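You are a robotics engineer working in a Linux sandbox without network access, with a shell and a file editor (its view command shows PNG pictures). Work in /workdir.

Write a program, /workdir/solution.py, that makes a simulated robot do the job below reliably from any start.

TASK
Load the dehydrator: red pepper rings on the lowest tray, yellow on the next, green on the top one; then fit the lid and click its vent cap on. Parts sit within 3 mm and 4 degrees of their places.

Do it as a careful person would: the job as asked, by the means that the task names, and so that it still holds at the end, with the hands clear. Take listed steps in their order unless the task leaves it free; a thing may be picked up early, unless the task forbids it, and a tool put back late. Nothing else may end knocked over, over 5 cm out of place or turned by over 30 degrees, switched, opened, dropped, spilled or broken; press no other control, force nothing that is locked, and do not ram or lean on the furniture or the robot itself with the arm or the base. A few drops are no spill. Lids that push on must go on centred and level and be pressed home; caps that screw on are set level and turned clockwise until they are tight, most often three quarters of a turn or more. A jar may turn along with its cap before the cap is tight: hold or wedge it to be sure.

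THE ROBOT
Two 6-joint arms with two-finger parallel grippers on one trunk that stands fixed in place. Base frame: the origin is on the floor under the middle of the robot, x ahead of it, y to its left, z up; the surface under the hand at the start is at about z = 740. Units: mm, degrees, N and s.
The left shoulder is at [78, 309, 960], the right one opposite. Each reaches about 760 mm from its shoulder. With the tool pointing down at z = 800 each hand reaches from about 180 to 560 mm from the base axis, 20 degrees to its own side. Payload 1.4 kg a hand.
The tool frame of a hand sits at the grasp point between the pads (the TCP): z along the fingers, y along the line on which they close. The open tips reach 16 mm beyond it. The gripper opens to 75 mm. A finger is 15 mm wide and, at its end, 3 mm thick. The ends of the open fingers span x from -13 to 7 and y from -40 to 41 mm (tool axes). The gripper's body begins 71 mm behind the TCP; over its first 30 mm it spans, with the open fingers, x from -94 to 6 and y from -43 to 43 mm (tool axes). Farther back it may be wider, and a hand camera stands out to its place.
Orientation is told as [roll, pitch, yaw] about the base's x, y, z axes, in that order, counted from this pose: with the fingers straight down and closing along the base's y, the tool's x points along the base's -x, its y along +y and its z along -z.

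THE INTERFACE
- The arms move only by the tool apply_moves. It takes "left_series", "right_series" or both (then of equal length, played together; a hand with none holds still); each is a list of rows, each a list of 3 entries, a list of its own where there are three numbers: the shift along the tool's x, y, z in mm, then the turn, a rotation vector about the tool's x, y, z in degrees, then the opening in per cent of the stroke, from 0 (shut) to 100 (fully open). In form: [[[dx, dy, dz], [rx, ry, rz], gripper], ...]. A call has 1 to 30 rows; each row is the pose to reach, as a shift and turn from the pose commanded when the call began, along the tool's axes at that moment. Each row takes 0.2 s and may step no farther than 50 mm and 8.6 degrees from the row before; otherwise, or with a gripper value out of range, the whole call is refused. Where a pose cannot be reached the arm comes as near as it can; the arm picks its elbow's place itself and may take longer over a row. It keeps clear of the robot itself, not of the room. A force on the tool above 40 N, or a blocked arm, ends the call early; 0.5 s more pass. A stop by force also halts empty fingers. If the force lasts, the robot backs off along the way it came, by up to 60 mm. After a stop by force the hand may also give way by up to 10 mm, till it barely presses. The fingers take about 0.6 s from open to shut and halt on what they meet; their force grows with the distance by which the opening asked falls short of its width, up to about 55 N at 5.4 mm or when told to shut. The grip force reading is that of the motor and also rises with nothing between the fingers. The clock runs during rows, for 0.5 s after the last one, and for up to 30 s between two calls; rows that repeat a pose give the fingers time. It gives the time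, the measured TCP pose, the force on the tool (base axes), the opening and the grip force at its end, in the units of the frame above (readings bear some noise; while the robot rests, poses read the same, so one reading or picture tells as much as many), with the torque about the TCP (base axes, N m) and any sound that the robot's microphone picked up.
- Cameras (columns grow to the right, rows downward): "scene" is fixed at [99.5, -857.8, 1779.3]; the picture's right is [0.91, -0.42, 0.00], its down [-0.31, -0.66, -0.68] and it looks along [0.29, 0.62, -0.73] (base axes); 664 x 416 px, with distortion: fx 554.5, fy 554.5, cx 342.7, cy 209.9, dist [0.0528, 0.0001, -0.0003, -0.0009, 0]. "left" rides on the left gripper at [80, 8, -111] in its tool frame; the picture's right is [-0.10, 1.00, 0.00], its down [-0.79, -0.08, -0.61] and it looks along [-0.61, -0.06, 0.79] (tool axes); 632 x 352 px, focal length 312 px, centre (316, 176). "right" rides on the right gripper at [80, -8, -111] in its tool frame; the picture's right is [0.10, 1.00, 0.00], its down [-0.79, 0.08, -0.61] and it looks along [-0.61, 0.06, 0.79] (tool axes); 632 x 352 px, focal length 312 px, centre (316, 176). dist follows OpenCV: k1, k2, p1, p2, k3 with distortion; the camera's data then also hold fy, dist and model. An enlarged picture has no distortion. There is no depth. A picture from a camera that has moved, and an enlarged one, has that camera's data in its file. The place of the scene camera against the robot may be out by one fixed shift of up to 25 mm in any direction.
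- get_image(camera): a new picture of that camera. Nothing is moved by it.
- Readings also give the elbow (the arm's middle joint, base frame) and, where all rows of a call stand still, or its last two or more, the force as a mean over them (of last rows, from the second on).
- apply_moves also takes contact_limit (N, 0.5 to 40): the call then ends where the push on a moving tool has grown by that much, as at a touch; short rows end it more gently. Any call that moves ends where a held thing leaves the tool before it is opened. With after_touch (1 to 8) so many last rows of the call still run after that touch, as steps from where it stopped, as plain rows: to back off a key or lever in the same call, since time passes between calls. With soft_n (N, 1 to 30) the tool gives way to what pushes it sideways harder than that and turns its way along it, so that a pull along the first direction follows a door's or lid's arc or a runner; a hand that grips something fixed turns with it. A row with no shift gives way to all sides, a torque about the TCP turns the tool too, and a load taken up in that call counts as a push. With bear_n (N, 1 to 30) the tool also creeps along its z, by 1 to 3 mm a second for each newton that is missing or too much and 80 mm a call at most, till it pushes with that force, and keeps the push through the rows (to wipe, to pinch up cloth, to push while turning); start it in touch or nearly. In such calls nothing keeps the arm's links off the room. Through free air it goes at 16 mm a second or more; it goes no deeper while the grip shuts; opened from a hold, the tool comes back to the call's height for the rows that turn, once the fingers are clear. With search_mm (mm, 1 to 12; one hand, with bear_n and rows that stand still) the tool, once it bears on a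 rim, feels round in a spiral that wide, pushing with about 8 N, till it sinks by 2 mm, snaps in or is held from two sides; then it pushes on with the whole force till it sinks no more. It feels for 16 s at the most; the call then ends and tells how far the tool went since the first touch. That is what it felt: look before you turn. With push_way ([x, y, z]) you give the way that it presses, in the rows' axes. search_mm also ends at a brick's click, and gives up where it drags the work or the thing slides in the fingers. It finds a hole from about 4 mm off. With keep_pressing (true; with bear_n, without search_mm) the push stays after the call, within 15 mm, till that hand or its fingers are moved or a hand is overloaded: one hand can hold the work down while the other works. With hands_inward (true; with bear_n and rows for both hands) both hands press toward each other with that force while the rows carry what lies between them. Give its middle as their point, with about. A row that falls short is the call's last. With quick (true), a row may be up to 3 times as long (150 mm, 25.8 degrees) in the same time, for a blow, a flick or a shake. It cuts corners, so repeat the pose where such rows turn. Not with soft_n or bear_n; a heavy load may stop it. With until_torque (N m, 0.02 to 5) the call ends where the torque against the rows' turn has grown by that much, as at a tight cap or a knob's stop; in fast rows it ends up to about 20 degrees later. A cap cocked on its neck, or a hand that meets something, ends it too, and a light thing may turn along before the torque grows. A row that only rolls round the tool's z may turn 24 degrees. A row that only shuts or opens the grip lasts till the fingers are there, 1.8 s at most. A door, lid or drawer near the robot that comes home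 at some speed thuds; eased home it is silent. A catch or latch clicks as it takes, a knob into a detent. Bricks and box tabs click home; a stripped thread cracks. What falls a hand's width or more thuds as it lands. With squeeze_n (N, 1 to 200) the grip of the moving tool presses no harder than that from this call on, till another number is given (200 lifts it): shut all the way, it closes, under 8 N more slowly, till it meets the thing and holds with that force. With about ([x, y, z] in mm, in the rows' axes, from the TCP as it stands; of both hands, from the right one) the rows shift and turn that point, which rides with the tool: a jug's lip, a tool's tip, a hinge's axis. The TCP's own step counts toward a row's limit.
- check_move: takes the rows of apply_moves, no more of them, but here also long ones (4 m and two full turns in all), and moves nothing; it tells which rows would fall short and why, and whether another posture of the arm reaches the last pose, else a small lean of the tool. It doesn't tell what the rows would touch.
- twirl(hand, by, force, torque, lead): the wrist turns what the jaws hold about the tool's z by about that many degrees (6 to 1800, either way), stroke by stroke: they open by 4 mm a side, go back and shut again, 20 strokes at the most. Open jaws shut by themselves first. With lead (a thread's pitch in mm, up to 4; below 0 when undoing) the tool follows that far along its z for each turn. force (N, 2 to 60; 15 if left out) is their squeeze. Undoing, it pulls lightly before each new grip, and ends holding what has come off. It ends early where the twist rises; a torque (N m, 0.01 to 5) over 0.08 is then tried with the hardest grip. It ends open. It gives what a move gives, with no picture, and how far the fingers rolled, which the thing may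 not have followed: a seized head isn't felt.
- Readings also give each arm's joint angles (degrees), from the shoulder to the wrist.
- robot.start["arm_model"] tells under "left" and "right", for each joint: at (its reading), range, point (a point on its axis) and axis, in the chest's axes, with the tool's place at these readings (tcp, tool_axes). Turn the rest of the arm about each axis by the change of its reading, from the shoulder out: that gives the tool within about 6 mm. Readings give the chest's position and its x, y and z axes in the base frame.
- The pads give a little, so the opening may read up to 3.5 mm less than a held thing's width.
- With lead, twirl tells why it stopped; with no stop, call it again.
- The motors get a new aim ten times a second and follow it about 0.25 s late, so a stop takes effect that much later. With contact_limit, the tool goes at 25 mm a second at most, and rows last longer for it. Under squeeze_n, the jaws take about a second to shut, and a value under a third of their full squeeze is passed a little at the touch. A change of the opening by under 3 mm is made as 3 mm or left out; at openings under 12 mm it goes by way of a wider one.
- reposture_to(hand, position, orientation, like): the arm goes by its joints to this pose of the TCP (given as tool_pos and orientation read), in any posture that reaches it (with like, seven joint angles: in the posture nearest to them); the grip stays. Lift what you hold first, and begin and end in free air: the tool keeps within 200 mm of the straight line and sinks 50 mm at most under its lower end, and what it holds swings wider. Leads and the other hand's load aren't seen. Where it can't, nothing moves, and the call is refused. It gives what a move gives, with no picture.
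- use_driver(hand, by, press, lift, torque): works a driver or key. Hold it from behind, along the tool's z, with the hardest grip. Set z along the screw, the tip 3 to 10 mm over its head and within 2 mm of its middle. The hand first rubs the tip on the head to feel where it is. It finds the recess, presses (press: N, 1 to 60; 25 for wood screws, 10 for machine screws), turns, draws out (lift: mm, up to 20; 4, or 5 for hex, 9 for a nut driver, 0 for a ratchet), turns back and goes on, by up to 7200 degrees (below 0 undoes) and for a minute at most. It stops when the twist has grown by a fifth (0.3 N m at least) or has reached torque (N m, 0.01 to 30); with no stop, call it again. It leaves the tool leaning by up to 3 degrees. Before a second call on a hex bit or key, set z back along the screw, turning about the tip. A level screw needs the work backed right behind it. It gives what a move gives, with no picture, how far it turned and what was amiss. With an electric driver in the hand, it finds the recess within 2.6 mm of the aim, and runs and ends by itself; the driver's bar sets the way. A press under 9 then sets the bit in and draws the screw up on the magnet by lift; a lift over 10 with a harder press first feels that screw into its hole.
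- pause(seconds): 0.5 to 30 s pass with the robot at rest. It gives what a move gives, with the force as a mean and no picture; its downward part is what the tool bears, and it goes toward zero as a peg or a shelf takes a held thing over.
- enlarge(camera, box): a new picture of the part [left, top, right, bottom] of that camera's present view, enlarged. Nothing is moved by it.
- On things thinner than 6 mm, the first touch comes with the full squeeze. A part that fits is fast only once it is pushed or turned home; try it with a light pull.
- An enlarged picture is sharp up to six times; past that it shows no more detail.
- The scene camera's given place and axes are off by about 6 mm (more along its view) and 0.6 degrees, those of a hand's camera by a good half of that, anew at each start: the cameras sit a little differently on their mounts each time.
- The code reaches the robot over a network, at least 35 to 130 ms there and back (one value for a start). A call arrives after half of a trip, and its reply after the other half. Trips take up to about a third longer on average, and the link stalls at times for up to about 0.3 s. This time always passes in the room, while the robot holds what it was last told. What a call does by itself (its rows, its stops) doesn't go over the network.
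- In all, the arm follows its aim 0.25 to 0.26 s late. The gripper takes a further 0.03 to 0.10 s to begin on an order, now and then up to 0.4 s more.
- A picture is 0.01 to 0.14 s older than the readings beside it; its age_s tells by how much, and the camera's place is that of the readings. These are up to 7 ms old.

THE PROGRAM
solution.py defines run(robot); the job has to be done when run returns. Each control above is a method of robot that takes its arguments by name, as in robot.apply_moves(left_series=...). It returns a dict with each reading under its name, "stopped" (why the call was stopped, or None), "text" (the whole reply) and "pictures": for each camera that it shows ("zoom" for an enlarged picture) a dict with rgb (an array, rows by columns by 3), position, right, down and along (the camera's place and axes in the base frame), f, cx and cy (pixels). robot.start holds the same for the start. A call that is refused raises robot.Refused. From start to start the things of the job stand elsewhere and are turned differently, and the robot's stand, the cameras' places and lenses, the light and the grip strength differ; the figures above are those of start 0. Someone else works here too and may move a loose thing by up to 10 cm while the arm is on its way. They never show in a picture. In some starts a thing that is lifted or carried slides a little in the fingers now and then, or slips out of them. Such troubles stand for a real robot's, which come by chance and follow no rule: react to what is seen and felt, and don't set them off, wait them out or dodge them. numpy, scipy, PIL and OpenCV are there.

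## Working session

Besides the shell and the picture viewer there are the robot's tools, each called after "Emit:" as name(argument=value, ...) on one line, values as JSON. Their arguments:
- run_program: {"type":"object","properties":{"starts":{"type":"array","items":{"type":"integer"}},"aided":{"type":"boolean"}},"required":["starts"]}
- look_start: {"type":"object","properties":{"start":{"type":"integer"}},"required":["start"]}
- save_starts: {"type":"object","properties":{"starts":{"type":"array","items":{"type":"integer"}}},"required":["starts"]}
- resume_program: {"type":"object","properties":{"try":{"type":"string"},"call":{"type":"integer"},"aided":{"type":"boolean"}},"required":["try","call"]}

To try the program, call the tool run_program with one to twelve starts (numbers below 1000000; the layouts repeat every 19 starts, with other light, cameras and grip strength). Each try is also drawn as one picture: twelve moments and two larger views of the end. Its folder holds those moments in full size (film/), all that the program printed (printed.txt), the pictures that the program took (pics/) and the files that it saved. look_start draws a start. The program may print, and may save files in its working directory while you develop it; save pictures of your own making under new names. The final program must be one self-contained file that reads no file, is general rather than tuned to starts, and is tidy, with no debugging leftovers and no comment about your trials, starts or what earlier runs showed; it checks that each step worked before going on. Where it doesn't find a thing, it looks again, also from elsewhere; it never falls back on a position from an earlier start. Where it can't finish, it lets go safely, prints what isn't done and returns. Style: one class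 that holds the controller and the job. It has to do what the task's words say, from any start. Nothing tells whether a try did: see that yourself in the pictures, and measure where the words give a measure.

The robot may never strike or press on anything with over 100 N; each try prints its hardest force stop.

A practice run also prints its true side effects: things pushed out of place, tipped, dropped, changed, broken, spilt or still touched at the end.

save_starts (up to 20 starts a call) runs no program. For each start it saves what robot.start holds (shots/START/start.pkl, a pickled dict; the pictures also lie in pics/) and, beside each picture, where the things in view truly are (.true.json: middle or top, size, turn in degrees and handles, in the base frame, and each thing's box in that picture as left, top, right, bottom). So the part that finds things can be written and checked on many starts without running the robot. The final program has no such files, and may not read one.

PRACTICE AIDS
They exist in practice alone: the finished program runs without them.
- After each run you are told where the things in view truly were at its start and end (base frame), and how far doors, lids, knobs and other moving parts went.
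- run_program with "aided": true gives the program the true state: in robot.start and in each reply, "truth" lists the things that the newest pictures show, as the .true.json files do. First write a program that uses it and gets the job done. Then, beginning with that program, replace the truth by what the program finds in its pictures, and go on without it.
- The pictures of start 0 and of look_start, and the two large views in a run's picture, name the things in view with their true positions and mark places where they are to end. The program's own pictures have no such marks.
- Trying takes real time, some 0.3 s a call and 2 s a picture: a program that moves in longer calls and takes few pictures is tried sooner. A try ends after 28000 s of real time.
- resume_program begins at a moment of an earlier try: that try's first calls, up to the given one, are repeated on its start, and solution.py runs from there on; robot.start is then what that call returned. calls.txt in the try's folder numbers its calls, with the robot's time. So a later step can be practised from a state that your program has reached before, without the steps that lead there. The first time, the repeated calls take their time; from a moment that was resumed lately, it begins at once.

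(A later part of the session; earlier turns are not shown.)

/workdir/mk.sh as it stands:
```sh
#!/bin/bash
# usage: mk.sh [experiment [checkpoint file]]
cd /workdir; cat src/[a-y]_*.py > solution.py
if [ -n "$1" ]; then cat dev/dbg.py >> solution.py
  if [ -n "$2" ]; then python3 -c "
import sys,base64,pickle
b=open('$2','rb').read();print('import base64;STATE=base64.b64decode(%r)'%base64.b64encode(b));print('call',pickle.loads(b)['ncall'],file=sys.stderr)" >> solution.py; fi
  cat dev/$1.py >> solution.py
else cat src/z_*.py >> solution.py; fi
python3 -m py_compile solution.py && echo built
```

```bash
cd /workdir; tail -20 dev/mock1.txt; ./mk.sh; sed -n 1,420p solution.py
```

```text
316 L12 yellow(370,-204)->(438,-170) ok  8s
317 L13 tray(624,650)->(699,701) ok drag:tray(697,703)c15 15s
318 L14 tray(285,517)->(336,537) ok  9s
319 L15 base(420,329)->(483,314) ok  8s
320 L16 yellow(601,70)->(655,46) ok  7s
321 L17 tray(542,580)->(626,581) ok  9s
322 L18 green(576,105)->(591,164) ok  8s
323 L0 red(317,-103)->(336,-181) ok lgreen(675,68)c14 drag:yellow(685,177)c14 11s
324 L1 green(468,64)->(414,22) ok  8s
325 L2 base(436,218)->(493,265) ok  8s
326 L3 base(479,312)->(544,367) ok  6s
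327 L4 green(446,-14)->(538,-23) ok  8s
328 L5 red(282,-280)->(267,-351) ok  9s
329 L6 base(519,360)->(501,417) ok llid(707,14)c14 7s
330 L7 green(539,-258)->(594,-289) ok  7s
331 L8 lid(701,-92)->(666,-137) ok ltray(663,667)c15 8s
332 L9 yellow(341,27)->(257,44) ok  8s
333 L10 tray(599,481)->(567,398) ok  9s
334 L11 base(452,224)->(514,248) ok  8s
335 L12 lid(684,-80)->(658,-151) ok  8s
built
"""Loads a food dehydrator: three trays of pepper rings, the lid and its vent cap.

Lengths are in mm and angles in radians. A pose is a position and a rotation matrix in the robot's
base frame; the position of a thing is the middle of its top. "True" poses and joint angles are the
readings corrected by the calibration that the program makes from its own pictures.
"""
import itertools
from functools import partial
from types import SimpleNamespace as Record

import cv2
import numpy as np
from scipy.optimize import least_squares
from scipy.spatial.transform import Rotation

DEG = np.pi / 180
UP = np.array([0.0, 0.0, 1.0])
DOWN = np.diag([-1.0, 1.0, -1.0])

# The arms. Joints: turn, shoulder, elbow bend, wrist pitch, wrist side tilt, roll.
SHOULDER_OUT, SHOULDER_Z, UPPER_ARM, FOREARM, WRIST_LINK = 20.0, 960.0, 264.0, 252.24, 74.0
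WRIST_TO_TCP = np.array([44.0, 0.0, 166.3])
# Balls that cover the motor which sticks out from the wrist, as (distance, radius).
WRIST_MOTOR = np.array([(50.0, 40.0), (78.0, 40.0)])
JOINT_LOW = np.array([-140, -85, 8, -250, -85, -116]) * DEG
JOINT_HIGH = np.array([140, 115, 158, -80, 85, 116]) * DEG
LEAST_BEND = 20 * DEG
BACKLASH, CREEP = np.array([0.11, 0.04, 0.02, 0.03, 0.04, 0.1]) * DEG, 0.9 * DEG
FRICTION_BAND = np.array([[-0.4, -1.3, -1.0, -0.75, -0.65, -0.8], [0.4, 1.75, 1.1, 0.85, 0.65, 0.85]]) * DEG
JERK = np.array([0.07, 0.15, 0.2, 0.13, 0.08, 0.09]) * DEG
PLATFORM_X, PLATFORM_Z, SHOULDER_RADIUS = 166.0, 869.0, 55.0
STROKE = 75.0
FINGERTIP = np.array([6.0, STROKE / 2, 16.0])
# What calibration finds: joint offsets, the camera's shift and turn and three sags.
ERROR_SPREAD = np.r_[[2.5 * DEG] * 6, [4.0] * 3, [0.35 * DEG] * 3, [0.8 * DEG] * 3]

# The things.
TABLE_Z, BOARD_Z, CARD_HALF_WIDTH = 740.0, 750.0, 225.0
COLOURS = ('red', 'yellow', 'green')
COUNT = dict(base=1, tray=3, red=4, yellow=4, green=4, lid=1, cap=1)
NAMES = dict(tray='tray', lid='lid', cap='vent cap', **{colour: colour + ' pepper ring' for colour in COLOURS})
HEIGHT = dict(base=62.0, tray=34.0, red=16.0, yellow=16.0, green=16.0, lid=38.5, cap=18.0)
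RADIUS = dict(base=106.0, tray=100.0, red=28.0, yellow=28.0, green=28.0, lid=100.0, cap=22.0)
SYMMETRY = dict(base=90 * DEG, tray=10 * DEG, red=90 * DEG, yellow=90 * DEG, green=90 * DEG, lid=10 * DEG, cap=45 * DEG)
LOOSE = ('tray', *COLOURS, 'lid', 'cap')
# How each kind is held: the opening to take it with, how deep the fingertips reach below its top,
# the squeeze in N and the most that the fingers should lean when it is put in its place.
RING_GRIP = Record(opening=72.0, depth=12.5, squeeze=6, most_tilt=35 * DEG, step=15 * DEG)
GRIPS = dict(red=RING_GRIP, yellow=RING_GRIP, green=RING_GRIP,
             tray=Record(opening=56.0, depth=26.0, squeeze=30, most_tilt=30 * DEG, step=10 * DEG),
             lid=Record(opening=56.0, depth=16.0, squeeze=30, most_tilt=25 * DEG, step=10 * DEG),
             cap=Record(opening=62.0, depth=14.0, squeeze=25, most_tilt=15 * DEG, step=15 * DEG))
WIDTH = dict(tray=34.0, red=53.0, yellow=53.0, green=53.0, lid=34.0, cap=43.0)
TILTS = np.arange(-30, 56, 5) * DEG
HOVER, TRAVEL_ROOM, STACK_ROOM, NUDGE_DEPTH, RAKE_RISE = 40.0, 30.0, 4.0, 14.0, 4.0
LEAST_EYE_HEIGHT = 18.0
LEAST_VOTES = dict(tray=0.3, lid=0.18)
LEAST_MATCH = dict(base=0.6, tray=0.6, red=0.45, yellow=0.45, green=0.45, lid=0.55, cap=0.6)
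GRID_DEPTH, HUB_DEPTH, PLATE_DEPTH, RING_PLACE = 30.1, 7.7, 28.6, 55.0
# How high the top of a part stands over the top of the one that it is fitted to, and how deep it goes in.
RISE, ENGAGE = dict(tray=27.0, lid=31.5, cap=6.0), dict(tray=7.5, lid=8.0, cap=12.0)
# How deep under the top of the stack a thing that has come to lie on it has its foot.
FOOT_DEPTH = dict(tray=4.0, lid=4.5, cap=21.0, **dict.fromkeys(COLOURS, GRID_DEPTH))
# Where the fingertips drag a thing: so far from its middle, so deep under its top, and pressed so much deeper.
DRAGS = dict(tray=(68, 14, 0), lid=(70, PLATE_DEPTH, 6), **dict.fromkeys(COLOURS, (0, 14, 4)))
# The costs up to which a grip is easy, and up to which taking a thing and placing it is handy.
EASY, HANDY = 6.5, 11.0
PRESS_FORCES = (16, 22, 28)
MOST_SHIFT, MOST_TURN, MOST_DRIFT, PLAY = 3.0, 4 * DEG, 1.3, 1.6
# The label on the base's front: depths under the rim on it and on the wall beside it, and half its width.
LABEL_DEPTHS, LABEL_HALF_ANGLE = ((-22, -32, -42), (-13, -52)), 30 * DEG

# A pepper ring's outer and inner edges as (radius at the four notches, bulge of the lobes, height).
RING_EDGES = ((24.3, 3.3, 0), (19.55, 2.9, 0), (23.2, 3.3, -16), (19.35, 2.9, -16))

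# Circular edges as (radius, height, brighter side, bluer side), where +1 is the outer side and 0 either.
RIM = [(100.1, 0, -1, 0), (96.85, 0, 1, 0)]
CIRCLES = dict(
    base=RIM + [(12 + 9 * k + 4 * j, -8.8, 2 * j - 1, 0) for k in range(9) for j in (0, 1)],
    tray=RIM + [(17.1, -HUB_DEPTH, -1, 0), (12.85, -HUB_DEPTH, 1, 0)]
    + [(27 + 10.5 * k + 1.13 * j, -GRID_DEPTH, -j, 0) for k in range(6) for j in (-1, 1)],
    lid=[(17.85, 0, 0, 0), (13.0, 0, 0, 0), (17.65, -22.4, 0, 0), (100, -PLATE_DEPTH, 0, -1), (100, -33.5, 0, -1)],
    cap=[(21.5, -2.3, 0, 0), (21.4, -18.1, 0, 0)])
# The edges of one of the eight dark slots on the cap, as points and normals in plan view.
SLOT = [(x, 1.07 * y, 0, y) for x in (7.5, 10, 12.5, 14.5) for y in (-1, 1)] + [(6, 0, -1, 0), (16.1, 0, 1, 0)]

# The room that things take, as hollow cylinders (inner radius, outer radius, top).
SOLIDS = dict(tray=[(92, 100, 0), (0, 21, -HUB_DEPTH), (0, 100, -GRID_DEPTH)], lid=[(0, 17.8, 0), (0, 100, -PLATE_DEPTH)])

# Views for calibration as (distance, turn, tilt, side tilt), and patches of the table to search.
CALIBRATION_VIEWS = dict(
    left=[(350, 0, 0, 0), (330, 50, 10, 0), (340, 25, 25, 0), (260, 0, -10, 0), (340, -25, 25, 0), (330, -50, 10, 0),
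          (260, 0, 5, 20), (260, 0, 5, -20), (300, 0, 30, 0)],
    right=[(400, 0, 10, 0), (420, 25, 15, 0), (480, 0, 30, 0), (420, -25, 15, 0), (350, 0, 20, 0), (450, 0, 20, 15),
           (450, 0, 20, -15), (400, 0, 40, 0)])
PATCHES = np.array([(x, y, BOARD_Z) for y in (620, 300, 0, -280) for x in (300, 480, 660)])


class Trouble(Exception):
    """A step that cannot be done."""


class DehydratorJob:
    """The controller of both arms, and the job."""

    def __init__(self, robot):
        self.robot = robot
        self.left, self.right = self.arms = [
            Record(name=name, axis=np.array([60.0, y, 0.0]), q=None, command=None, grip=STROKE, held=None, calibrated=False, failures=[],
                   slack=np.zeros(6), band=FRICTION_BAND.copy(), errors=0 * ERROR_SPREAD, shift=np.zeros(3), white=np.ones(3, 'f4'))
            for name, y in (('left', 300.0), ('right', -300.0))]
        self.snapped = False
        self.read(robot.start)
        for arm in self.arms:
            arm.camera = self.camera_of(arm, robot.start['pictures'][arm.name])
        self.outlines = {kind: self.outline(kind) for kind in COUNT}
        self.things, self.stack = [], []
        self.base = self.board = self.table = self.card_foot = self.gauge = None
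        self.drift = np.zeros(3)

    # ---------------------------------------------------------------- geometry

    @staticmethod
    def turn(axis, angle):
        """Rotation matrices about a coordinate axis (0, 1 or 2), for any array of angles."""
        angle = np.asarray(angle, float)
        i, j = (axis + 1) % 3, (axis + 2) % 3
        rot = np.zeros(angle.shape + (3, 3))
        rot[..., axis, axis] = 1
        rot[..., i, i] = rot[..., j, j] = np.cos(angle)
        rot[..., j, i] = np.sin(angle)
        rot[..., i, j] = -np.sin(angle)
        return rot

    @staticmethod
    def matrix(vector):
        return Rotation.from_rotvec(vector).as_matrix()

    @staticmethod
    def vector(rot):
        return Rotation.from_matrix(rot).as_rotvec()

    @staticmethod
    def wrap(angle, period=2 * np.pi):
        return (angle + period / 2) % period - period / 2

    @staticmethod
    def gap(a, b):
        """Distance in plan view."""
        return np.linalg.norm(np.asarray(a)[..., :2] - np.asarray(b)[..., :2], axis=-1)

    @staticmethod
    def heading(vector):
        return np.arctan2(vector[..., 1], vector[..., 0])

    @staticmethod
    def lean(rot):
        return np.arccos(np.clip(rot[2, 2], -1, 1))

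    def level(self, rot):
        """The rotation that is left when the lean is taken out."""
        return self.turn(2, np.arctan2(rot[1, 0] - rot[0, 1], rot[0, 0] + rot[1, 1]))

    def tool_axes(self, heading, tilt):
        """The fingers point down, leaning by tilt toward heading, and close across it."""
        return self.turn(2, heading) @ self.turn(1, -np.asarray(tilt)) @ DOWN

    def forward(self, arm, q):
        """Tool poses for joint angles."""
        fore, pitch = q[..., 1] + q[..., 2], q[..., 1:4].sum(-1)
        out = SHOULDER_OUT + UPPER_ARM * np.sin(q[..., 1]) + FOREARM * np.sin(fore) - WRIST_LINK * np.sin(pitch)
        z = SHOULDER_Z + UPPER_ARM * np.cos(q[..., 1]) + FOREARM * np.cos(fore) - WRIST_LINK * np.cos(pitch)
        wrist = arm.axis + np.stack([out * np.cos(q[..., 0]), out * np.sin(q[..., 0]), z], -1)
        rot = self.turn(2, q[..., 0]) @ self.turn(1, pitch) @ self.turn(0, q[..., 4]) @ self.turn(2, q[..., 5]) @ DOWN
        return wrist + rot @ WRIST_TO_TCP, rot

    def inverse(self, arm, pos, rot, least_bend=0.0):
        """Joint angles for tool poses; a pose out of reach gets the least bend of the elbow."""
        wrist = pos - rot @ WRIST_TO_TCP - arm.axis
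        turn = self.heading(wrist)
        m = self.turn(2, -turn) @ rot @ DOWN
        pitch = np.arctan2(m[..., 0, 2], m[..., 2, 2])
        out = np.hypot(wrist[..., 0], wrist[..., 1]) + WRIST_LINK * np.sin(pitch) - SHOULDER_OUT
        up = wrist[..., 2] + WRIST_LINK * np.cos(pitch) - SHOULDER_Z
        bend = np.arccos(np.clip((out ** 2 + up ** 2 - UPPER_ARM ** 2 - FOREARM ** 2) / (2 * UPPER_ARM * FOREARM),
                                 -1, np.cos(least_bend)))
        shoulder = np.arctan2(out, up) - np.arctan2(FOREARM * np.sin(bend), UPPER_ARM + FOREARM * np.cos(bend))
        side, roll = -np.arcsin(np.clip(m[..., 1, 2], -1, 1)), np.arctan2(m[..., 1, 0], m[..., 1, 1])
        return np.stack([turn, shoulder, bend, pitch - shoulder - bend, side, roll], -1)

    # ---------------------------------------------------------------- pictures

    def look(self, arm, at=None, radius=0.0):
        """A picture of the hand's camera, enlarged about a point if one is given."""
        box = None if at is None else self.zoom_box(arm, at, radius)
        reply = self.robot.enlarge(camera=arm.name, box=box) if box else self.robot.get_image(camera=arm.name)
        self.read(reply)
        return self.view_of(arm, reply['pictures']['zoom' if box else arm.name])

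    def zoom_box(self, arm, at, radius):
        view = self.place_camera(Record(arm=arm, q=arm.q, slack=arm.slack, f=arm.camera.f, centre=arm.camera.centre))
        height, width = arm.camera.shape
        around = np.linspace(0, 2 * np.pi, 16)
        pixels = self.project(view, at + radius * np.c_[np.cos(around), np.sin(around), 0 * around])
        size = np.array([width, height]) * max(1 / 6, (np.ptp(pixels, axis=0) / (width, height)).max())
        if size[0] > 0.85 * width:
            return None
        corner = np.clip((pixels.min(0) + pixels.max(0) - size) / 2, 0, (width, height) - size)
        return [int(v) for v in (*corner, *(corner + size))]

    def camera_of(self, arm, picture):
        """A camera's data, with its place told in the tool's frame."""
        pos, rot = self.forward(arm, arm.q)
        left, _, right = np.linalg.svd(np.array([picture['right'], picture['down'], picture['along']]).T)
        return Record(mount=rot.T @ (picture['position'] - pos), axes=rot.T @ left @ right, **self.lens(picture))

    @staticmethod
    def lens(picture):
        return dict(f=picture['f'], centre=np.array([picture['cx'], picture['cy']]) - 0.5, shape=picture['rgb'].shape[:2])

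    def view_of(self, arm, picture):
        view = Record(arm=arm, q=arm.q, slack=arm.slack, opening=arm.opening, **self.lens(picture))
        view.rgb = cv2.GaussianBlur(picture['rgb'].astype('f4'), (0, 0), 0.7) * arm.white
        view.grey = view.rgb.mean(2)
        view.tones = np.dstack([view.grey, 100 * np.log((view.rgb[..., 2] + 6) / (view.rgb[..., 0] + 6))])
        self.place_camera(view)
        rays = (np.dstack([*np.meshgrid(*map(np.arange, view.shape[::-1])), np.full(view.shape, view.f)]) - (*view.centre, 0)) @ view.rot.T
        drop = min(PLATFORM_Z - view.pos[2], 0)
        view.free = np.float32(view.pos[0] + rays[..., 0] * drop / np.minimum(rays[..., 2], -1) > PLATFORM_X)
        for part in self.gripper_parts(view.opening, 2.0 if arm.calibrated else 6.0):
            cv2.fillConvexPoly(view.free, cv2.convexHull(self.project(view, view.tcp + part @ view.tool.T).astype('i4')), 0)
        return view

    def place_camera(self, view, errors=None):
        """Gives the view the true poses of its tool and camera."""
        errors = view.arm.errors if errors is None else errors
        view.tcp, view.tool = self.forward(view.arm, view.q + self.bias(errors, view.q) - BACKLASH * view.slack)
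        view.pos = view.tcp + view.tool @ (view.arm.camera.mount + errors[6:9])
        view.rot = view.tool @ self.matrix(errors[9:12]) @ view.arm.camera.axes
        return view

    @staticmethod
    def gripper_parts(opening, margin):
        """Corner points, in the tool's frame, of convex pieces that cover the gripper."""
        half = opening / 2
        parts = [[(x, y, z) for x in (-94, 6 + margin) for y in (-half - 30, half + 30) for z in (margin - 71, -100)]]
        cuts = [(16 + margin, -6, 3), (-10, -22, 6), (-35, -48, 17), (-68, -94, 35)]
        for side, upper in itertools.product((-1, 1), range(3)):
            parts.append([(x, side * y, z) for z, back, thick in cuts[upper:upper + 2]
                          for x in (back - margin, 6 + margin) for y in (half - margin, half + thick + margin)])
        return [np.array(part, float) for part in parts]

    @staticmethod
    def project(view, points):
        local = (points - view.pos) @ view.rot
        return local[..., :2] / np.maximum(local[..., 2:], 5) * view.f + view.centre

    @staticmethod
    def sample(image, pixels):
        shape = pixels.shape[:-1] + image.shape[2:]
        if not pixels.size:
            return np.zeros(shape, 'f4')
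        grid = np.clip(pixels, -99, 9999).reshape(-1, pixels.shape[-2], 2).astype('f4')
        return cv2.remap(image, grid, None, cv2.INTER_LINEAR).reshape(shape)

    def plan_view(self, view, image, centre, half, step):
        """The picture as seen from above at the height of centre, and which of its cells are in sight."""
        line = np.arange(-half, half + step / 2, step)
        cells = centre + np.stack([*np.meshgrid(line, line), np.zeros((len(line),) * 2)], -1)
        pixels = self.project(view, cells)
        return self.sample(image, pixels), self.sample(view.free, pixels) > 0.99, cells

    # ---------------------------------------------------------------- fitting outlines to pictures

    def outline(self, kind):
        """Edge points of a thing as rows of position, outward normal, brighter side and bluer side."""
        rows = []
        if kind in COLOURS:
            angle = np.arange(2.5, 360, 5) * DEG
            for notch, bulge, z in RING_EDGES:
                radius, rise = notch + bulge * abs(np.sin(2 * angle)), 2 * bulge * np.cos(2 * angle) * np.sign(np.sin(2 * angle))
                facing = angle - np.arctan2(rise, radius)
                rows.append(np.c_[radius * np.cos(angle), radius * np.sin(angle), z + 0 * angle,
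                                  np.cos(facing), np.sin(facing), np.zeros((len(angle), 3))])
        for radius, z, *sides in CIRCLES.get(kind, ()):
            angle = np.linspace(0, 2 * np.pi, int(np.clip(1.5 * radius, 40, 120)), endpoint=False)
            normal = np.c_[np.cos(angle), np.sin(angle), 0 * angle]
            rows.append(np.c_[radius * normal + z * UP, normal, np.tile(sides, (len(angle), 1))])
        if kind == 'cap':
            slot = np.array([(x, y, 0, *normal, 0, 1, 0) for x, y, *normal in SLOT], float)
            rows += [np.c_[slot[:, :3] @ rot, slot[:, 3:6] @ rot, slot[:, 6:]] for rot in self.turn(2, np.arange(8) * 45 * DEG)]
        return np.vstack(rows)

    def in_sight(self, view, thing, points):
        """Those edge points that are not behind the thing's own wall or hub."""
        def passes(z):
            return np.hypot(*(points[:, :2] + (z - depth) / (eye[2] - depth) * (eye[:2] - points[:, :2])).T)

        eye, depth = (view.pos - thing.pos) @ thing.rot, points[:, 2:3]
        facing = ((eye - points[:, :3]) * points[:, 3:6]).sum(1)
        if thing.kind in COLOURS:
            seen = np.where(np.hypot(*points[:, :2].T) > 22.7, facing > 0.2 * eye[2], passes(0) < 18)
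        elif thing.kind in ('lid', 'cap'):
            seen = (points[:, 2] > -9) | ((facing > 8) != (points[:, 2] == -PLATE_DEPTH))
        else:
            seen = passes(0) < 95
        if thing.kind == 'tray':
            seen &= (np.min([passes(z) for z in (-8, -16, -24)], 0) > 19) | (points[:, 2] > -9)
        return points[seen | (points[:, 2] > -1)]

    def slope(self, view, pixels, across, sides):
        """How strongly the picture changes across an edge, in the sense that the edge should have."""
        signed, slope = sides.any(-1), 0
        if signed.any():
            slope = ((self.sample(view.tones, pixels + 0.6 * across) - self.sample(view.tones, pixels - 0.6 * across)) * sides).sum(-1)
        if signed.all():
            return slope
        ahead, behind = self.sample(view.rgb, pixels + 0.6 * across), self.sample(view.rgb, pixels - 0.6 * across)
        change = ahead - behind
        either = 180 * np.linalg.norm(change - 0.65 * change.mean(-1, keepdims=True), axis=-1) / ((ahead + behind).mean(-1) + 50)
        return np.where(signed, slope, either)

    def edge_frame(self, view, pos, rot, points):
        """Pixels of edge points, unit vectors across the edges, and pixels per mm along these."""
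        place = pos[..., None, :] + points[:, :3] @ np.swapaxes(rot, -1, -2)
        normal = points[:, 3:6] @ np.swapaxes(rot, -1, -2)
        pixels = self.project(view, place)
        across = (self.project(view, place + np.cross(normal, rot[..., None, :, 2])) - pixels)[..., ::-1] * (1, -1)
        across /= np.linalg.norm(across, axis=-1, keepdims=True) + 1e-9
        scale = ((self.project(view, place + normal) - pixels) * across).sum(-1)
        return pixels, across * np.sign(scale)[..., None], abs(scale)

    def find_edges(self, view, thing, points, reach):
        """The best edge within reach (mm) of each point; tells which were in view and which were found."""
        pixels, across, scale = self.edge_frame(view, thing.pos, thing.rot, points)
        window = np.maximum(reach * scale, 1.5)[:, None]
        steps = np.linspace(-1, 1, 2 * int(np.clip(2 * window.max(), 4, 30)) + 1) * (window + 0.5)
        line = pixels[:, None] + steps[..., None] * across[:, None]
        slope = self.slope(view, line, across[:, None], points[:, None, 6:])
        seen = self.sample(view.free, line).min(1) > 0.99
        best = np.clip((slope * np.exp(-0.5 * (steps / window) ** 2)).argmax(1), 1, steps.shape[1] - 2)
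        row = np.arange(len(points))
        before, peak, after = (slope[row, best + k] for k in (-1, 0, 1))
        curve = np.minimum(before - 2 * peak + after, -1e-6)
        shift = steps[row, best] + np.clip(0.5 * (before - after) / curve, -1, 1) * (steps[:, 1] - steps[:, 0])
        return pixels + shift[:, None] * across, across, seen, seen & (peak > 1.5) & (curve < -1e-5)

    def best_pose(self, view, thing, shifts, turns):
        """The thing moved by that shift and turn (of two equally long lists) which meets the most edges."""
        points = self.in_sight(view, thing, self.outlines[thing.kind])
        points = points[::1 + len(points) // 250]
        pos, rot, score = thing.pos + shifts, self.matrix(turns) @ thing.rot, np.zeros(len(shifts))
        for batch in np.array_split(np.arange(len(shifts)), 1 + len(shifts) // 400):
            pixels, across, _ = self.edge_frame(view, pos[batch], rot[batch], points)
            score[batch] = (np.tanh(self.slope(view, pixels, across, points[:, 6:]) / 20) * self.sample(view.free, pixels)).sum(1)
        return Record(kind=thing.kind, pos=pos[score.argmax()], rot=rot[score.argmax()])

    def fit(self, view, start, reaches, prior=None, spread=(30, 10 * DEG)):
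        """Fits a thing's outline to the picture, keeping its height and lean near the prior's by spread.

        The result tells the share of the edge points in view that fit, and the share in view."""
        prior = prior or start
        thing = Record(kind=start.kind, pos=start.pos, rot=start.rot, match=0.0, shown=0.0)
        stiffness = np.diag(1 / np.array([50, 50, spread[0], spread[1], spread[1], 1 if start.kind in COLOURS + ('cap',) else 1e-3]) ** 2)
        for reach in reaches:
            points = self.in_sight(view, thing, self.outlines[thing.kind])
            found, across, seen, good = self.find_edges(view, thing, points, reach)
            if good.sum() < 15:
                thing.match = 0.0
                return thing
            found, across, local = found[good], across[good], points[good, :3]
            pixel = max(1.0, view.f / view.arm.camera.f) ** 0.5
            for _ in range(4):
                lever = local @ thing.rot.T
                pixels = self.project(view, thing.pos + lever)
                miss = ((pixels - found) * across).sum(1)
                moves = np.stack([((self.project(view, thing.pos + lever + 0.1 * axis) - pixels) * across).sum(1) * 10
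                                  for axis in np.eye(3)], 1)
                moves = np.c_[moves, np.cross(lever, moves)]
                noise = max(1.5 * np.median(abs(miss)), 0.3 * pixel)
                weight = min(1.0, 30 / len(miss)) / (noise ** 2 + miss ** 2)
                offset = np.r_[thing.pos - prior.pos, self.vector(thing.rot @ prior.rot.T)]
                step = -np.linalg.solve(moves.T @ (moves * weight[:, None]) + stiffness,
                                        moves.T @ (weight * miss) + stiffness @ offset)
                thing.pos, thing.rot = thing.pos + step[:3], self.matrix(step[3:]) @ thing.rot
            thing.match, thing.shown = (abs(miss) < 0.7 * pixel).sum() / seen.sum(), seen.mean()
        return thing

    @staticmethod
    def peaks(score, count, apart):
        score = score.copy()
        for _ in range(count):
            row, column = np.unravel_index(score.argmax(), score.shape)
            yield row, column, score[row, column]
            cv2.circle(score, (int(column), int(row)), int(apart), -1e9, -1)

    def round_centres(self, view, centre, half, inner, outer, count):
        """Places about which the edges between two radii run in circles."""
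        step = 1.0 if outer < 30 else 1.5
        plan, seen, cells = self.plan_view(view, view.grey, centre, half + outer, step)
        plan = np.log(cv2.GaussianBlur(plan, (0, 0), 0.7) + 25)
        edge = cv2.Sobel(plan, -1, 1, 0) + 1j * cv2.Sobel(plan, -1, 0, 1)
        edge = edge ** 2 / (abs(edge) ** 2 + 0.04) * cv2.erode(seen.astype('u1'), np.ones((5, 5)))
        line = np.arange(-int(outer / step), int(outer / step) + 1) * step
        ray = line[None] + 1j * line[:, None]
        kernel = ray ** 2 / (abs(ray) + 0.1) ** 3 * (abs(ray) >= inner) * (abs(ray) <= outer)
        score = cv2.filter2D(edge.real, -1, kernel.real) + cv2.filter2D(edge.imag, -1, kernel.imag)
        score[self.gap(cells, centre) > half] = -1e9
        return [cells[row, column] for row, column, _ in self.peaks(score, count, 2 * outer / 3 / step)]

    def follow_circles(self, view, middle):
        """Refines the middle and lean of the base's deck so that the edges on it run in circles."""
        rows, columns = np.nonzero(cv2.erode(view.free, np.ones((5, 5))))
        slope = np.stack([cv2.Scharr(view.grey, -1, *order)[rows, columns] for order in ((1, 0), (0, 1))], 1)
        pixels, strength = np.c_[columns, rows] - view.centre, np.linalg.norm(slope, axis=1) + 1e-6
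        rays = np.c_[pixels, np.full(len(rows), view.f)] @ view.rot.T
        planes = np.c_[slope, -(slope * pixels).sum(1) / view.f] @ view.rot.T

        def spokes(x, chosen):
            centre, normal = middle + (x[0], x[1], 0), self.matrix([x[2], x[3], 0])[:, 2]
```

```bash
cd /workdir; sed -n 420,860p solution.py
```

```text
            centre, normal = middle + (x[0], x[1], 0), self.matrix([x[2], x[3], 0])[:, 2]
            depth = (centre - view.pos) @ normal / np.minimum(rays[chosen] @ normal, -1e-3)
            return view.pos + rays[chosen] * depth[:, None] - centre, np.cross(planes[chosen], normal)

        def misses(x, chosen):
            spoke, tangent = spokes(x, chosen)
            return (spoke * tangent).sum(1) / np.linalg.norm(spoke, axis=1) / np.linalg.norm(tangent, axis=1)

        x, strong = np.zeros(4), np.flatnonzero(strength > 100)
        for tolerance in (0.3, 0.1, 0.04):
            near = strong[abs(np.linalg.norm(spokes(x, strong)[0], axis=1) - 48) < 36]
            if len(near) < 200:
                break
            near = near[strength[near] > np.median(strength[near])]
            x = least_squares(misses, x, args=(near[::1 + len(near) // 800],), loss='cauchy', f_scale=tolerance,
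                              bounds=([-60, -60, -0.25, -0.25], [60, 60, 0.25, 0.25]), x_scale=[1, 1, 0.01, 0.01], max_nfev=15).x
        return middle + (x[0], x[1], 0), self.matrix([x[2], x[3], 0])

    def find_base(self, view, centre, half):
        """The base by the rings on its deck; works with a camera that is not yet calibrated."""
        for middle in self.round_centres(view, centre - 8.8 * UP, half, 24, 84, 3):
            middle, rot = self.follow_circles(view, middle)
            shifts = (middle - view.pos) * np.linspace(-0.2, 0.2, 61)[:, None]
            guess = self.best_pose(view, Record(kind='base', pos=middle + 8.8 * rot[:, 2], rot=rot), shifts, 0 * shifts)
            base = self.fit(view, guess, (3, 3, 2, 1.5))
            if base.match > 0.75 and base.shown > 0.4:
                return base
        return None


    # ---------------------------------------------------------------- finding things

    def locate(self, view, thing, reach, spread=(30, 10 * DEG), turns=(0.0,)):
        """Fits the thing within reach (mm) of where it is thought to be, trying the given turns about its axis."""
        step = max(1.0, 0.9 * np.linalg.norm(thing.pos - view.pos) / view.arm.camera.f)
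        line = np.arange(-(reach // step), reach // step + 1) * step
        grid = np.array([cell for cell in itertools.product(line, line, turns) if np.hypot(*cell[:2]) <= reach + step / 2])
        guess = self.best_pose(view, thing, grid * (1, 1, 0), np.outer(grid[:, 2], thing.rot[:, 2]))
        return self.fit(view, guess, (2.5, 1.5, 1.2, 1), thing, spread)

    def spots(self, view, image, centre, half, inside, outside, least):
        """Places where the image is higher between the radii inside than in nearly all parts of the band outside."""
        step = inside[1] / 12
        plan, seen, cells = self.plan_view(view, image, centre, half + outside[1], step)
        line = np.arange(-int(outside[1] / step), int(outside[1] / step) + 1) * step
        ray = line[None] + 1j * line[:, None]

        def means(band):
            for sector in range(6):
                kernel = (abs(ray) >= band[0]) & (abs(ray) <= band[1]) & (np.angle(ray) // (60 * DEG) % 6 == sector)
                total, share = (cv2.filter2D(part.astype('f4'), -1, kernel / kernel.sum()) for part in (plan * seen, seen))
                yield np.where(share > 0.3, total / np.maximum(share, 0.3), np.nan)

        within, around = np.sort(list(means(inside)), axis=0), -np.sort(-np.array(list(means(outside))), axis=0)
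        score = np.nan_to_num(within[:5].mean(0) - around[1:5].mean(0)) * (self.gap(cells, centre) < half)
        return [cells[row, column] for row, column, value in self.peaks(score, 14, 1.5 * inside[1] / step) if value > least]

    def circle_votes(self, view, kind, centre, half, least):
        """Places at the height of centre where the picture has the edges of this kind of thing."""
        step, outline = 1.5, self.outlines[kind][self.outlines[kind][:, 6:].any(1)]
        levels, score = np.unique(outline[:, 2]), 0
        for z in levels:
            points = outline[outline[:, 2] == z]
            image = np.log(view.grey + 15) if points[:, 6].any() else view.tones[..., 1] / 100
            plan, seen, cells = self.plan_view(view, image, centre + z * UP, half + 100, step)
            edge = np.array([cv2.Sobel(plan, -1, *order) for order in ((1, 0), (0, 1))]) * cv2.erode(seen.astype('u1'), np.ones((3, 3)))
            edge /= np.hypot(*edge) + 0.5
            for axis in (0, 1):
                kernel = np.zeros((141, 141), 'f4')
                np.add.at(kernel, tuple(70 + np.round(points[:, 1::-1] / step).astype(int).T), points[:, 3 + axis] * points[:, 6:].sum(1))
                score += cv2.filter2D(edge[axis], -1, kernel / len(points) / len(levels), borderType=cv2.BORDER_CONSTANT)
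        score *= self.gap(cells, centre) < half
        return [np.r_[cells[row, column, :2], centre[2]] for row, column, value in self.peaks(score, 4, 100 / step) if value > least]

    @staticmethod
    def tints(rgb):
        """How much colours look like a pepper, like something grey and like the cutting board (0 to 1)."""
        red, green, blue = np.moveaxis(np.log(rgb + 6), -1, 0)
        pepper = np.max([(red - green - 0.55) / 0.4, (green - blue - 0.65) / 0.5, (green - np.maximum(red, blue)) / 0.12], 0)
        grey = np.exp(-(np.maximum(red - blue, 0) / 0.3) ** 2)
        return Record(pepper=np.clip(pepper, 0, 1), grey=grey, board=np.clip((2 * green - red - blue) / 0.12, 0, 1))

    def ring_colour(self, view, ring):
        """The colour of a fitted ring, by its top or its wall; None if too little of it fits and looks like pepper."""
        top, foot = self.outlines[ring.kind].reshape(2, 144, -1)
        best, share = None, 1 - ring.match
        for points in ((top[:72, :3] + top[72:, :3]) / 2, self.in_sight(view, ring, foot)[:, :3] + 7 * UP):
            pixels = self.project(view, ring.pos + points @ ring.rot.T)
            colours = self.sample(view.rgb, pixels)[self.sample(view.free, pixels) > 0.99]
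            pepper = self.tints(colours).pepper > 0.4
            if len(colours) >= 15 and pepper.mean() > share:
                best, share = np.maximum(colours + 1 - colours[:, 2:] / 2, 1)[pepper], pepper.mean()
        return None if best is None else COLOURS[np.searchsorted((0.45, 1.0), np.median(best[:, 1] / best[:, 0]))]

    def find_ring(self, view, middle):
        """The ring whose wall is seen about that point; it may lie higher or lower than thought, or lean on something."""
        found, turns, ray = [], np.arange(-45, 45, 10) * DEG, (view.pos - middle) / (view.pos - middle)[2]
        spread = (8, 8 * DEG) if np.linalg.norm(middle - view.pos) < 300 else (2, 2 * DEG)
        guesses = [(np.eye(3), reach, higher) for reach, higher in ((7, 0), (18, 0), (12, 7), (12, 14), (12, -8))]
        guesses += [(rot, 8, 3) for rot in self.matrix(self.turn(2, np.arange(6) * 60 * DEG)[:, 0] * 17 * DEG)]
        for rot, reach, higher in guesses:
            if middle[2] + higher > TABLE_Z + 3 and all(ring.match < 0.75 for ring in found):
                found.append(self.locate(view, Record(kind='red', pos=middle + higher * ray + 8 * rot[:, 2], rot=rot), reach, spread, turns))
        return max(found, key=lambda ring: ring.match - 0.2 * self.lean(ring.rot) - 0.008 * abs(ring.pos[2] - 8 - middle[2]))

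    def is_print(self, view, middle):
        """Whether the line of sight to a point meets the card, which has drawings of the parts."""
        return self.card_distance(np.linspace(view.pos, middle, 20)).min() < 8

    def turn_to_spokes(self, view, tray):
        """Gives a tray the turn of its 36 spokes."""
        angle = np.arange(360) * DEG
        points = np.vstack([np.c_[radius * np.cos(angle), radius * np.sin(angle), np.full(360, -GRID_DEPTH), angle] for radius in (53, 64, 74)])
        points = self.in_sight(view, tray, points)
        pixels = self.project(view, tray.pos + points[:, :3] @ tray.rot.T)
        seen = self.sample(view.free, pixels) > 0.99
        if seen.sum() > 60:
            light = np.log(self.sample(view.grey, pixels)[seen] + 10)
            tray.rot = tray.rot @ self.turn(2, np.angle((light - light.mean()) @ np.exp(36j * points[seen, 3])) / 36)

    def front_of_base(self, views):
        """The heading of the dark label on the base's wall."""
        angle, total, count = np.arange(720) * DEG / 2, 0, 1e-6
        ring = RADIUS['base'] * np.c_[np.cos(angle), np.sin(angle), 0 * angle]
        for view, middle in views:
            label, wall = (self.project(view, middle + ring + np.array(depths)[:, None, None] * UP) for depths in LABEL_DEPTHS)
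            eye = view.pos - middle - ring
            facing = np.maximum((eye * ring).sum(1) / np.linalg.norm(eye, axis=1) / RADIUS['base'] - 0.25, 0)
            weight = facing * (self.sample(view.free, np.vstack([label, wall])).min(0) > 0.99)
            dark = 1 - self.sample(view.grey, label).mean(0) / (self.sample(view.grey, wall).mean(0) + 1)
            total, count = total + weight * (np.clip(dark / 0.4, 0, 1) - 0.5), count + weight
        box = abs(self.wrap(angle[:, None] - angle)) < LABEL_HALF_ANGLE
        return angle[(box @ (total / (count + 0.02))).argmax()]

    @staticmethod
    def along_sight(view, point, z):
        """The point moved along the line of sight to that height."""
        return point + (point - view.pos) * (z - point[2]) / (point[2] - view.pos[2])

    def on_floor(self, view, point, height):
        """The point moved along the line of sight to that height over the table or board, unless it is on the stack."""
        return point if point[2] - height > BOARD_Z + 20 else self.along_sight(view, point, self.floor(point) + height)

    def discover(self, view, centre, half, kinds):
        """All things of these kinds that the picture shows within half of centre, a point of the floor."""
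        found, tints = [], self.tints(view.rgb)
        if set(kinds) & set(COLOURS):
            for middle in self.spots(view, tints.pepper, centre + 9 * UP, half, (18, 28), (37, 44), 0.2):
                if not self.is_print(view, middle):
                    ring = self.find_ring(view, self.on_floor(view, middle, 8))
                    ring.kind = self.ring_colour(view, ring)
                    found.append(ring)
        if 'cap' in kinds:
            for middle in self.spots(view, tints.grey, centre + 12 * UP, half, (0, 18), (32, 40), 0.3):
                cap = Record(kind='cap', pos=self.on_floor(view, middle, 13) + 5 * UP, rot=np.eye(3))
                found.append(self.locate(view, cap, 8, (3, 2 * DEG), np.arange(0, 45, 5) * DEG))
        for kind in {'tray', 'lid'} & set(kinds):
            for top in self.circle_votes(view, kind, centre + HEIGHT[kind] * UP, half, LEAST_VOTES[kind]):
                part = self.locate(view, Record(kind=kind, pos=self.on_floor(view, top, HEIGHT[kind]), rot=np.eye(3)), 12, (8, 3 * DEG))
                tray = part if kind == 'tray' else self.locate(view, Record(kind='tray', pos=part.pos + HUB_DEPTH * UP, rot=np.eye(3)), 5, (8, 3 * DEG))
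                found.append(tray if tray.match > 0.5 else part)
        return [thing for thing in found if thing.kind in kinds and thing.match > LEAST_MATCH[thing.kind] and thing.shown > 0.5
                and not self.is_print(view, thing.pos)]

    # ---------------------------------------------------------------- moving the soft arms

    def read(self, reply):
        for arm in self.arms:
            if arm.name + '_tool_pos' in reply:
                rot = Rotation.from_euler('xyz', reply[arm.name + '_orientation'], degrees=True).as_matrix() @ DOWN
                arm.q = self.inverse(arm, reply[arm.name + '_tool_pos'] + arm.shift, rot)
                arm.opening = reply[arm.name + '_opening']
        self.snapped |= 'heard: snap' in reply.get('text', '')

    @staticmethod
    def stretch(q):
        """How far the arm reaches out, as a share of its usual reach."""
        return (SHOULDER_OUT + UPPER_ARM * np.sin(q[1]) + FOREARM * np.sin(q[1] + q[2])) / 400

    def bias(self, errors, q):
        """By how much the joints truly stand off their readings."""
        return errors[:6] + (0, errors[12] * (self.stretch(q) - 1), 0, errors[13] * np.sin(q[1:4].sum()), errors[14] * np.sin(q[4]), 0)

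    def angles(self, arm):
        return arm.q + self.bias(arm.errors, arm.q) - BACKLASH * arm.slack

    def pose(self, arm):
        return self.forward(arm, self.angles(arm))

    @staticmethod
    def reachable(arm, q):
        """Whether true joint angles leave the commands room to lead them."""
        reading, room = q - arm.errors[:6], np.array([2, 3, 7, 3, 2, 3]) * DEG
        return ((reading > JOINT_LOW + room) & (reading < JOINT_HIGH - room)).all(-1)

    def relax(self, arm):
        """Makes the present place the commanded one, which is unknown after a call that ended early."""
        pos, rot = self.forward(arm, arm.q)
        arm.command = arm.q
        orientation = Rotation.from_matrix(rot @ DOWN).as_euler('xyz', degrees=True)
        self.read(self.robot.reposture_to(hand=arm.name, position=(pos - arm.shift).tolist(), orientation=orientation.tolist()))

    def send(self, arm, commands, **options):
        """Plays commanded joint angles as rows; tells whether all of them ran."""
        commands = np.clip(commands, JOINT_LOW, JOINT_HIGH)
        while len(commands):
            (pos, rot), (to_pos, to_rot) = self.forward(arm, arm.command), self.forward(arm, commands[:30])
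            turns = self.vector(rot.T @ to_rot) / DEG
            count = np.cumprod(np.linalg.norm(turns, axis=1) < 90).sum()
            rows = [[shift.tolist(), turn.tolist(), 100 * arm.grip / STROKE]
                    for shift, turn in zip((to_pos - pos) @ rot, turns[:count])]
            reply = self.robot.apply_moves(**{arm.name + '_series': rows}, **options)
            self.read(reply)
            arm.command, commands = commands[count - 1], commands[count:]
            if reply['stopped'] or 'as far as the arm can' in reply['text']:
                self.relax(arm)
                return False
        return True

    def rows_between(self, arm, start, end, pace=1.0):
        """Steps that are short enough for rows, and for the shoulder, which lets the hand dip if it has to lift fast."""
        start, end = np.clip([start, end], JOINT_LOW, JOINT_HIGH)
        pos, rot = self.forward(arm, np.linspace(start, end, 9))
        longest = np.linalg.norm(np.diff(pos, axis=0), axis=1).max()
        widest = np.linalg.norm(self.vector(np.swapaxes(rot[:-1], 1, 2) @ rot[1:]), axis=1).max()
        count = int(np.ceil(max(8 * longest / 45, 8 * widest / (7 * DEG), (start - end)[1] / (3 * DEG), 1e-3) / pace))
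        return list(np.linspace(start, end, count + 1)[1:])

    def load(self, q):
        """Factors on the friction bands: the shoulder's grows as the arm reaches out."""
        return np.array([1, self.stretch(q), 1, 1, 1, 1])

    def follow(self, arm, path, pace=1.0, learning=0.4):
        """Moves through true joint angles and tells whether the arm got through.

        Each command leads its joint by what friction holds it back. The last bit is crept, so that the
        joints' play ends on a known side, and then the commands return to the middle of the friction band."""
        reading, command, slack, commands = arm.q, arm.command, arm.slack, []
        for goal in path:
            goal = goal - self.bias(arm.errors, goal - arm.errors[:6])
            change = goal - (reading - BACKLASH * slack)
            way = np.sign(change) * (abs(change) > 0.04 * DEG)
            trail = np.select([way > 0, way < 0], arm.band, arm.band.mean(0))
            start, start_slack, slack = reading, slack, np.where(way != 0, way, slack)
            reading = np.where(way != 0, goal + BACKLASH * way, reading)
            taut, end = start - 0.8 * trail * self.load(start), reading - trail * self.load(reading)
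            straight = (end - taut) * CREEP / max(abs(end - taut).max(), CREEP)
            short = end - (straight if pace < 0.5 else np.clip(end - taut, -CREEP, CREEP))
            commands += self.rows_between(arm, command, taut) + self.rows_between(arm, taut, short, pace)
            command = short
        parked = reading - arm.band.mean(0) * self.load(reading)
        done = self.send(arm, commands + [*np.linspace(short, end, 4), end, end] + self.rows_between(arm, end, parked))
        arm.slack = np.clip(start_slack + (arm.q - start) / BACKLASH, -1, 1)
        if done and reading[2] > 22 * DEG:
            change = learning * np.clip(arm.q - reading, -0.7 * DEG, 0.7 * DEG) / self.load(reading) * [way > 0, way < 0]
            arm.band = np.clip(arm.band + change, FRICTION_BAND - 0.8 * DEG, FRICTION_BAND + 0.8 * DEG)
        return done

    def settle(self, arm, pos, rot, weights, about=0 * UP, tries=5):
        """Corrects the tool's pose, by those joints that promise most, till its miss is under 1.

        The miss is the shift of the tool's point `about` and the turn, times the six weights.
        Returns the number of moves that this took."""
        for moves_made in range(tries):
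            q = self.angles(arm)
            at, axes = self.forward(arm, q + np.vstack([np.zeros(6), 1e-4 * np.eye(6)]))
            misses = np.c_[pos - at + (rot - axes) @ about, self.vector(rot @ np.swapaxes(axes, 1, 2))] * weights
            miss, moves = misses[0], (misses[0] - misses[1:]).T / 1e-4
            least, best = miss @ miss, None
            if least < 1:
                return moves_made
            for chosen in itertools.product((0, 1), repeat=6):
                part = moves * chosen
                step = np.linalg.solve(part.T @ part + 100 * np.eye(6), part.T @ miss)
                expected = ((miss - part @ step) ** 2).sum() + ((part * JERK) ** 2).sum()
                if expected < least and abs(step).max() > 0.04 * DEG:
                    least, best = expected, step
            if best is None or not self.follow(arm, [q + best], pace=0.3, learning=0.7):
                return moves_made
        return tries

    def reach(self, arm, pos, rot):
        """Joint angles for a tool pose; the fingers lean outward a little if the elbow or the wrist needs it."""
        leans = np.outer(np.arange(0, 10, 0.5) * DEG, np.cross(pos - arm.axis, UP) / self.gap(pos, arm.axis))
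        q = self.inverse(arm, pos, self.matrix(leans) @ rot, LEAST_BEND - DEG)
        q = q[np.argmax(np.r_[(q[:-1, 2] > LEAST_BEND - DEG / 2) & (q[:-1, 3] - arm.errors[3] < JOINT_HIGH[3] - 2 * DEG), True])]
        return np.clip(q, JOINT_LOW + arm.errors[:6], JOINT_HIGH + arm.errors[:6])

    def move_to(self, arm, pos, rot, pace=0.15, learning=0.4):
        return self.follow(arm, [self.reach(arm, pos, rot)], pace, learning)

    def arrive(self, arm, pos, rot):
        """Moves to a pose and tells whether the hand got there, rather than being held up by something."""
        for _ in range(2):
            if not self.move_to(arm, pos, rot):
                break
            if np.linalg.norm(self.pose(arm)[0] - pos) < 12:
                return True
        return False

    def rise(self, arm, height=HOVER, **options):
        pos, rot = self.pose(arm)
        return self.move_to(arm, pos + height * UP, rot, **options)

    def ease(self, arm, target, height):
        """Moves the held thing straight up or down to that height over the target, so slowly that the joints keep in step."""
        self.rise(arm, (target.pos - self.carried(arm).pos)[2] + height, pace=0.06, learning=0)

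    def set_grip(self, arm, opening, **options):
        arm.grip = float(np.clip(opening, 0, STROKE))
        self.send(arm, [arm.command] * 3, **options)

    # ---------------------------------------------------------------- keeping clear

    @staticmethod
    def hand_balls(arm, opening):
        """Balls (x, y, z, radius) in the tool's frame that cover the hand, with room for its errors."""
        balls = [(88, arm.axis[1] / 38, -124, 21), (60, 0, -120, 21), (30, 0, -110, 22), (-44, 0, -130, 40), (-44, 0, -180, 45), (-44, 0, -235, 45)]
        balls += itertools.product(np.linspace(-98, 0, 6), np.linspace(-40, 40, 5), [-78], [17])
        for z in (16, 11, 5, -2, -10, -20, -32, -44, -56):
            back, thick = (np.interp(-z, (-16, 10, 35, 68), sizes) for sizes in ((-6, -22, -48, -94), (3, 6, 15, 25)))
            widths = np.outer((-1, 1), (opening / 2, opening / 2 + thick)).ravel()
            balls += itertools.product(np.linspace(back, 6, 2 + int((6 - back) / 12)), widths, [z], [(16 - z) / 14])
        return np.array(balls, float)

    @staticmethod
    def held_balls(held):
        angle = np.linspace(0, 2 * np.pi, 36, endpoint=False)
        edge = np.c_[np.cos(angle), np.sin(angle), 0 * angle] * RADIUS[held.kind] - HEIGHT[held.kind] * UP
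        return np.c_[held.pos + edge @ held.rot.T, 0 * angle]

    def clearance(self, arm, pos, rot, balls, skip=()):
        """For each tool pose, the least distance of the balls and the wrist from the table, the robot's body and the things."""
        q = self.inverse(arm, pos, rot)
        outward = (self.turn(2, q[:, 0]) @ self.turn(1, q[:, 1:4].sum(1)))[:, None, :, 0]
        motor = (pos - rot @ WRIST_TO_TCP)[:, None] + WRIST_MOTOR[:, :1] * outward
        points, radii = np.hstack([pos[:, None] + balls[:, :3] @ np.swapaxes(rot, 1, 2), motor]), np.r_[balls[:, 3], WRIST_MOTOR[:, 1]]
        least = np.minimum(points[..., 2] - TABLE_Z, np.maximum(points[..., 0] - PLATFORM_X, points[..., 2] - PLATFORM_Z) - 10)
        least = np.minimum(least, self.gap(abs(points), self.left.axis) - SHOULDER_RADIUS)
        low, high = points.min((0, 1)) - 80, points.max((0, 1)) + 80
        for thing in self.things:
            if any(thing is other for other in skip) or self.gap(np.clip(thing.pos, low, high), thing.pos) > RADIUS[thing.kind]:
                continue
            local = (points - thing.pos) @ thing.rot
            radius = np.hypot(local[..., 0], local[..., 1])
            for inner, outer, top in SOLIDS.get(thing.kind, [(0, RADIUS[thing.kind], 0)]):
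                outer += STACK_ROOM * (outer > 50 and any(thing is part for part in self.stack[1:]))
                aside, above = np.maximum(inner - radius, radius - outer), local[..., 2] - top
                least = np.minimum(least, np.where((aside > 0) & (above > 0), np.hypot(aside, above), np.maximum(aside, above)))
        if self.board is not None:
            edges = self.board - np.roll(self.board, 1, axis=0)
            outward = edges[:, ::-1] * (1, -1) / np.linalg.norm(edges, axis=1, keepdims=True)
            aside = (points[..., :2] @ outward.T - (self.board * outward).sum(1)).max(-1)
            least = np.minimum(least, np.where(radii > 10, np.maximum(aside, points[..., 2] - BOARD_Z), np.inf))
        if self.stack:
            least = np.minimum(least, self.card_distance(points))
        return (least - radii).min(1)

    def card_distance(self, points):
        """The instruction card leans back behind the base."""
        before = 0.92 * (self.card_foot - points[..., 0]) + 0.39 * (points[..., 2] - TABLE_Z)
        return np.maximum(before, abs(points[..., 1] - self.base.pos[1]) - CARD_HALF_WIDTH)

    def hidden(self, arm, pos, rot, point):
        """For each tool pose, whether the stack stands between the hand's camera and a point beside it."""
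        if not self.stack or self.gap(point, self.base.pos) < RADIUS['base']:
            return np.zeros(pos.shape[:-1], bool)
        line = np.linspace(point, pos + rot @ arm.camera.mount, 30)
        return ((self.gap(line, self.base.pos) < RADIUS['base'] + 8) & (line[..., 2] < self.stack[-1].pos[2] + 8)).any(0)

    def travel(self, arm, goal):
        """Goes to true joint angles over everything on the way, no higher than it must."""
        start, balls = self.angles(arm), self.hand_balls(arm, max(arm.grip, arm.opening))
        if arm.held:
            balls = np.vstack([balls, self.held_balls(arm.held)])
        pos, rot = self.forward(arm, np.array([start, goal]))
        first, last = np.minimum(self.clearance(arm, pos, rot, balls) - 4, TRAVEL_ROOM)
        wanted, least, path = np.interp(range(40), (0, 7, 32, 39), (first, TRAVEL_ROOM, TRAVEL_ROOM, last)), np.inf, []
        for height in np.arange(pos[:, 2].min(), 1060, 15):
            lifted = [q if at[2] >= height else self.reach(arm, np.r_[at[:2], height], axes) for q, at, axes in zip((start, goal), pos, rot)]
            lack = np.maximum(wanted - self.clearance(arm, *self.forward(arm, np.linspace(*lifted, 40)), balls), 0)
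            if lack.max() + lack.mean() < least - 1:
                least, path = lack.max() + lack.mean(), [q for q, end in zip(lifted, (start, goal)) if abs(q - end).max() > 0.3 * DEG]
            if least < 1:
                break
        return self.follow(arm, path + [goal], pace=0.7 if arm.held else 1.0)

    def hover(self, arm, pos, rot):
        return self.travel(arm, self.reach(arm, pos + HOVER * UP, rot))

    def viewpoint(self, arm, target, distance, turn=0, tilt=0, side=0):
        """Safe joint angles for a picture of the target, as near as may be to the view asked for (in degrees)."""
        more, farther, around = np.array(list(itertools.product(
            np.arange(-32, 52, 4), (0, -40, 40, -80, 80, 140, 200), (0, -30, 30, -60, 60, -90, 90)))).T
        rot = self.tool_axes(self.heading(target - arm.axis) + (turn + around) * DEG, (tilt + more) * DEG) @ self.turn(0, side * DEG)
        sight = arm.camera.axes @ (0, -0.233, 0.972)
        pos = target - np.einsum('nij,nj->ni', rot, arm.camera.mount + np.outer(distance + farther, sight))
        q = self.inverse(arm, pos, rot)
        cost = abs(more) + abs(farther) / 8 + 60 * (around != 0) + abs(around) / 3 + 200 * self.hidden(arm, pos, rot, target)
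        good = self.reachable(arm, q) & (pos[:, 2] > 860) & (pos[:, 0] > 185) & (self.gap(pos, arm.axis) > 150)
        if good.any():
            good[good] = self.clearance(arm, pos[good], rot[good], self.hand_balls(arm, STROKE)) > 35
        return q[np.argmin(np.where(good, cost, np.inf))] if good.any() else None

    def park(self, arm):
        side = np.sign(arm.axis[1])
        self.travel(arm, self.inverse(arm, arm.axis + (260, 150 * side, 960), self.tool_axes(0.5 * side, 0.0)))

    def use(self, arm):
        """Gets the other arm out of the way if it isn't."""
        other = self.right if arm is self.left else self.left
        if abs(self.pose(other)[0][1]) < 400:
            self.park(other)

    def look_at(self, arm, target, distance, *angles, rest=False):
        q = self.viewpoint(arm, target, distance, *angles)
        if q is None:
            return None
        self.use(arm)
        self.travel(arm, q)
        if rest:
            self.read(self.robot.pause(seconds=1))
        return self.look(arm)

    # ---------------------------------------------------------------- calibration

    def find_fingertips(self, views):
        """Pixels of the open fingers' front corners, from pictures with different backgrounds."""
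        view, tips = views[0], []
        brightest = np.sort([v.grey for v in views], axis=0)[-2:].mean(0)
        for side, part in zip((-1, 1), self.gripper_parts(STROKE, 0.0)[1::3]):
            tip = self.project(view, view.tcp + view.tool @ (FINGERTIP * (1, side, 1)))
            shape = np.ones((4 * 37, 4 * 41), 'f4')
            corners = self.project(view, view.tcp + part @ view.tool.T) - tip + (20.5, 12.5)
            cv2.fillConvexPoly(shape, cv2.convexHull(np.round(4 * corners - 0.5).astype('i4')), 0)
            left, top = np.round(tip - (60, 52)).astype(int)
            region = brightest[top:top + 117, left:left + 121]
            region = np.minimum(region, np.percentile(region, 3) + 60)
            score = cv2.matchTemplate(cv2.resize(region, None, fx=4, fy=4), shape, cv2.TM_CCOEFF_NORMED)
            row, column, best = next(self.peaks(score, 1, 1))
            if best < 0.8:
```

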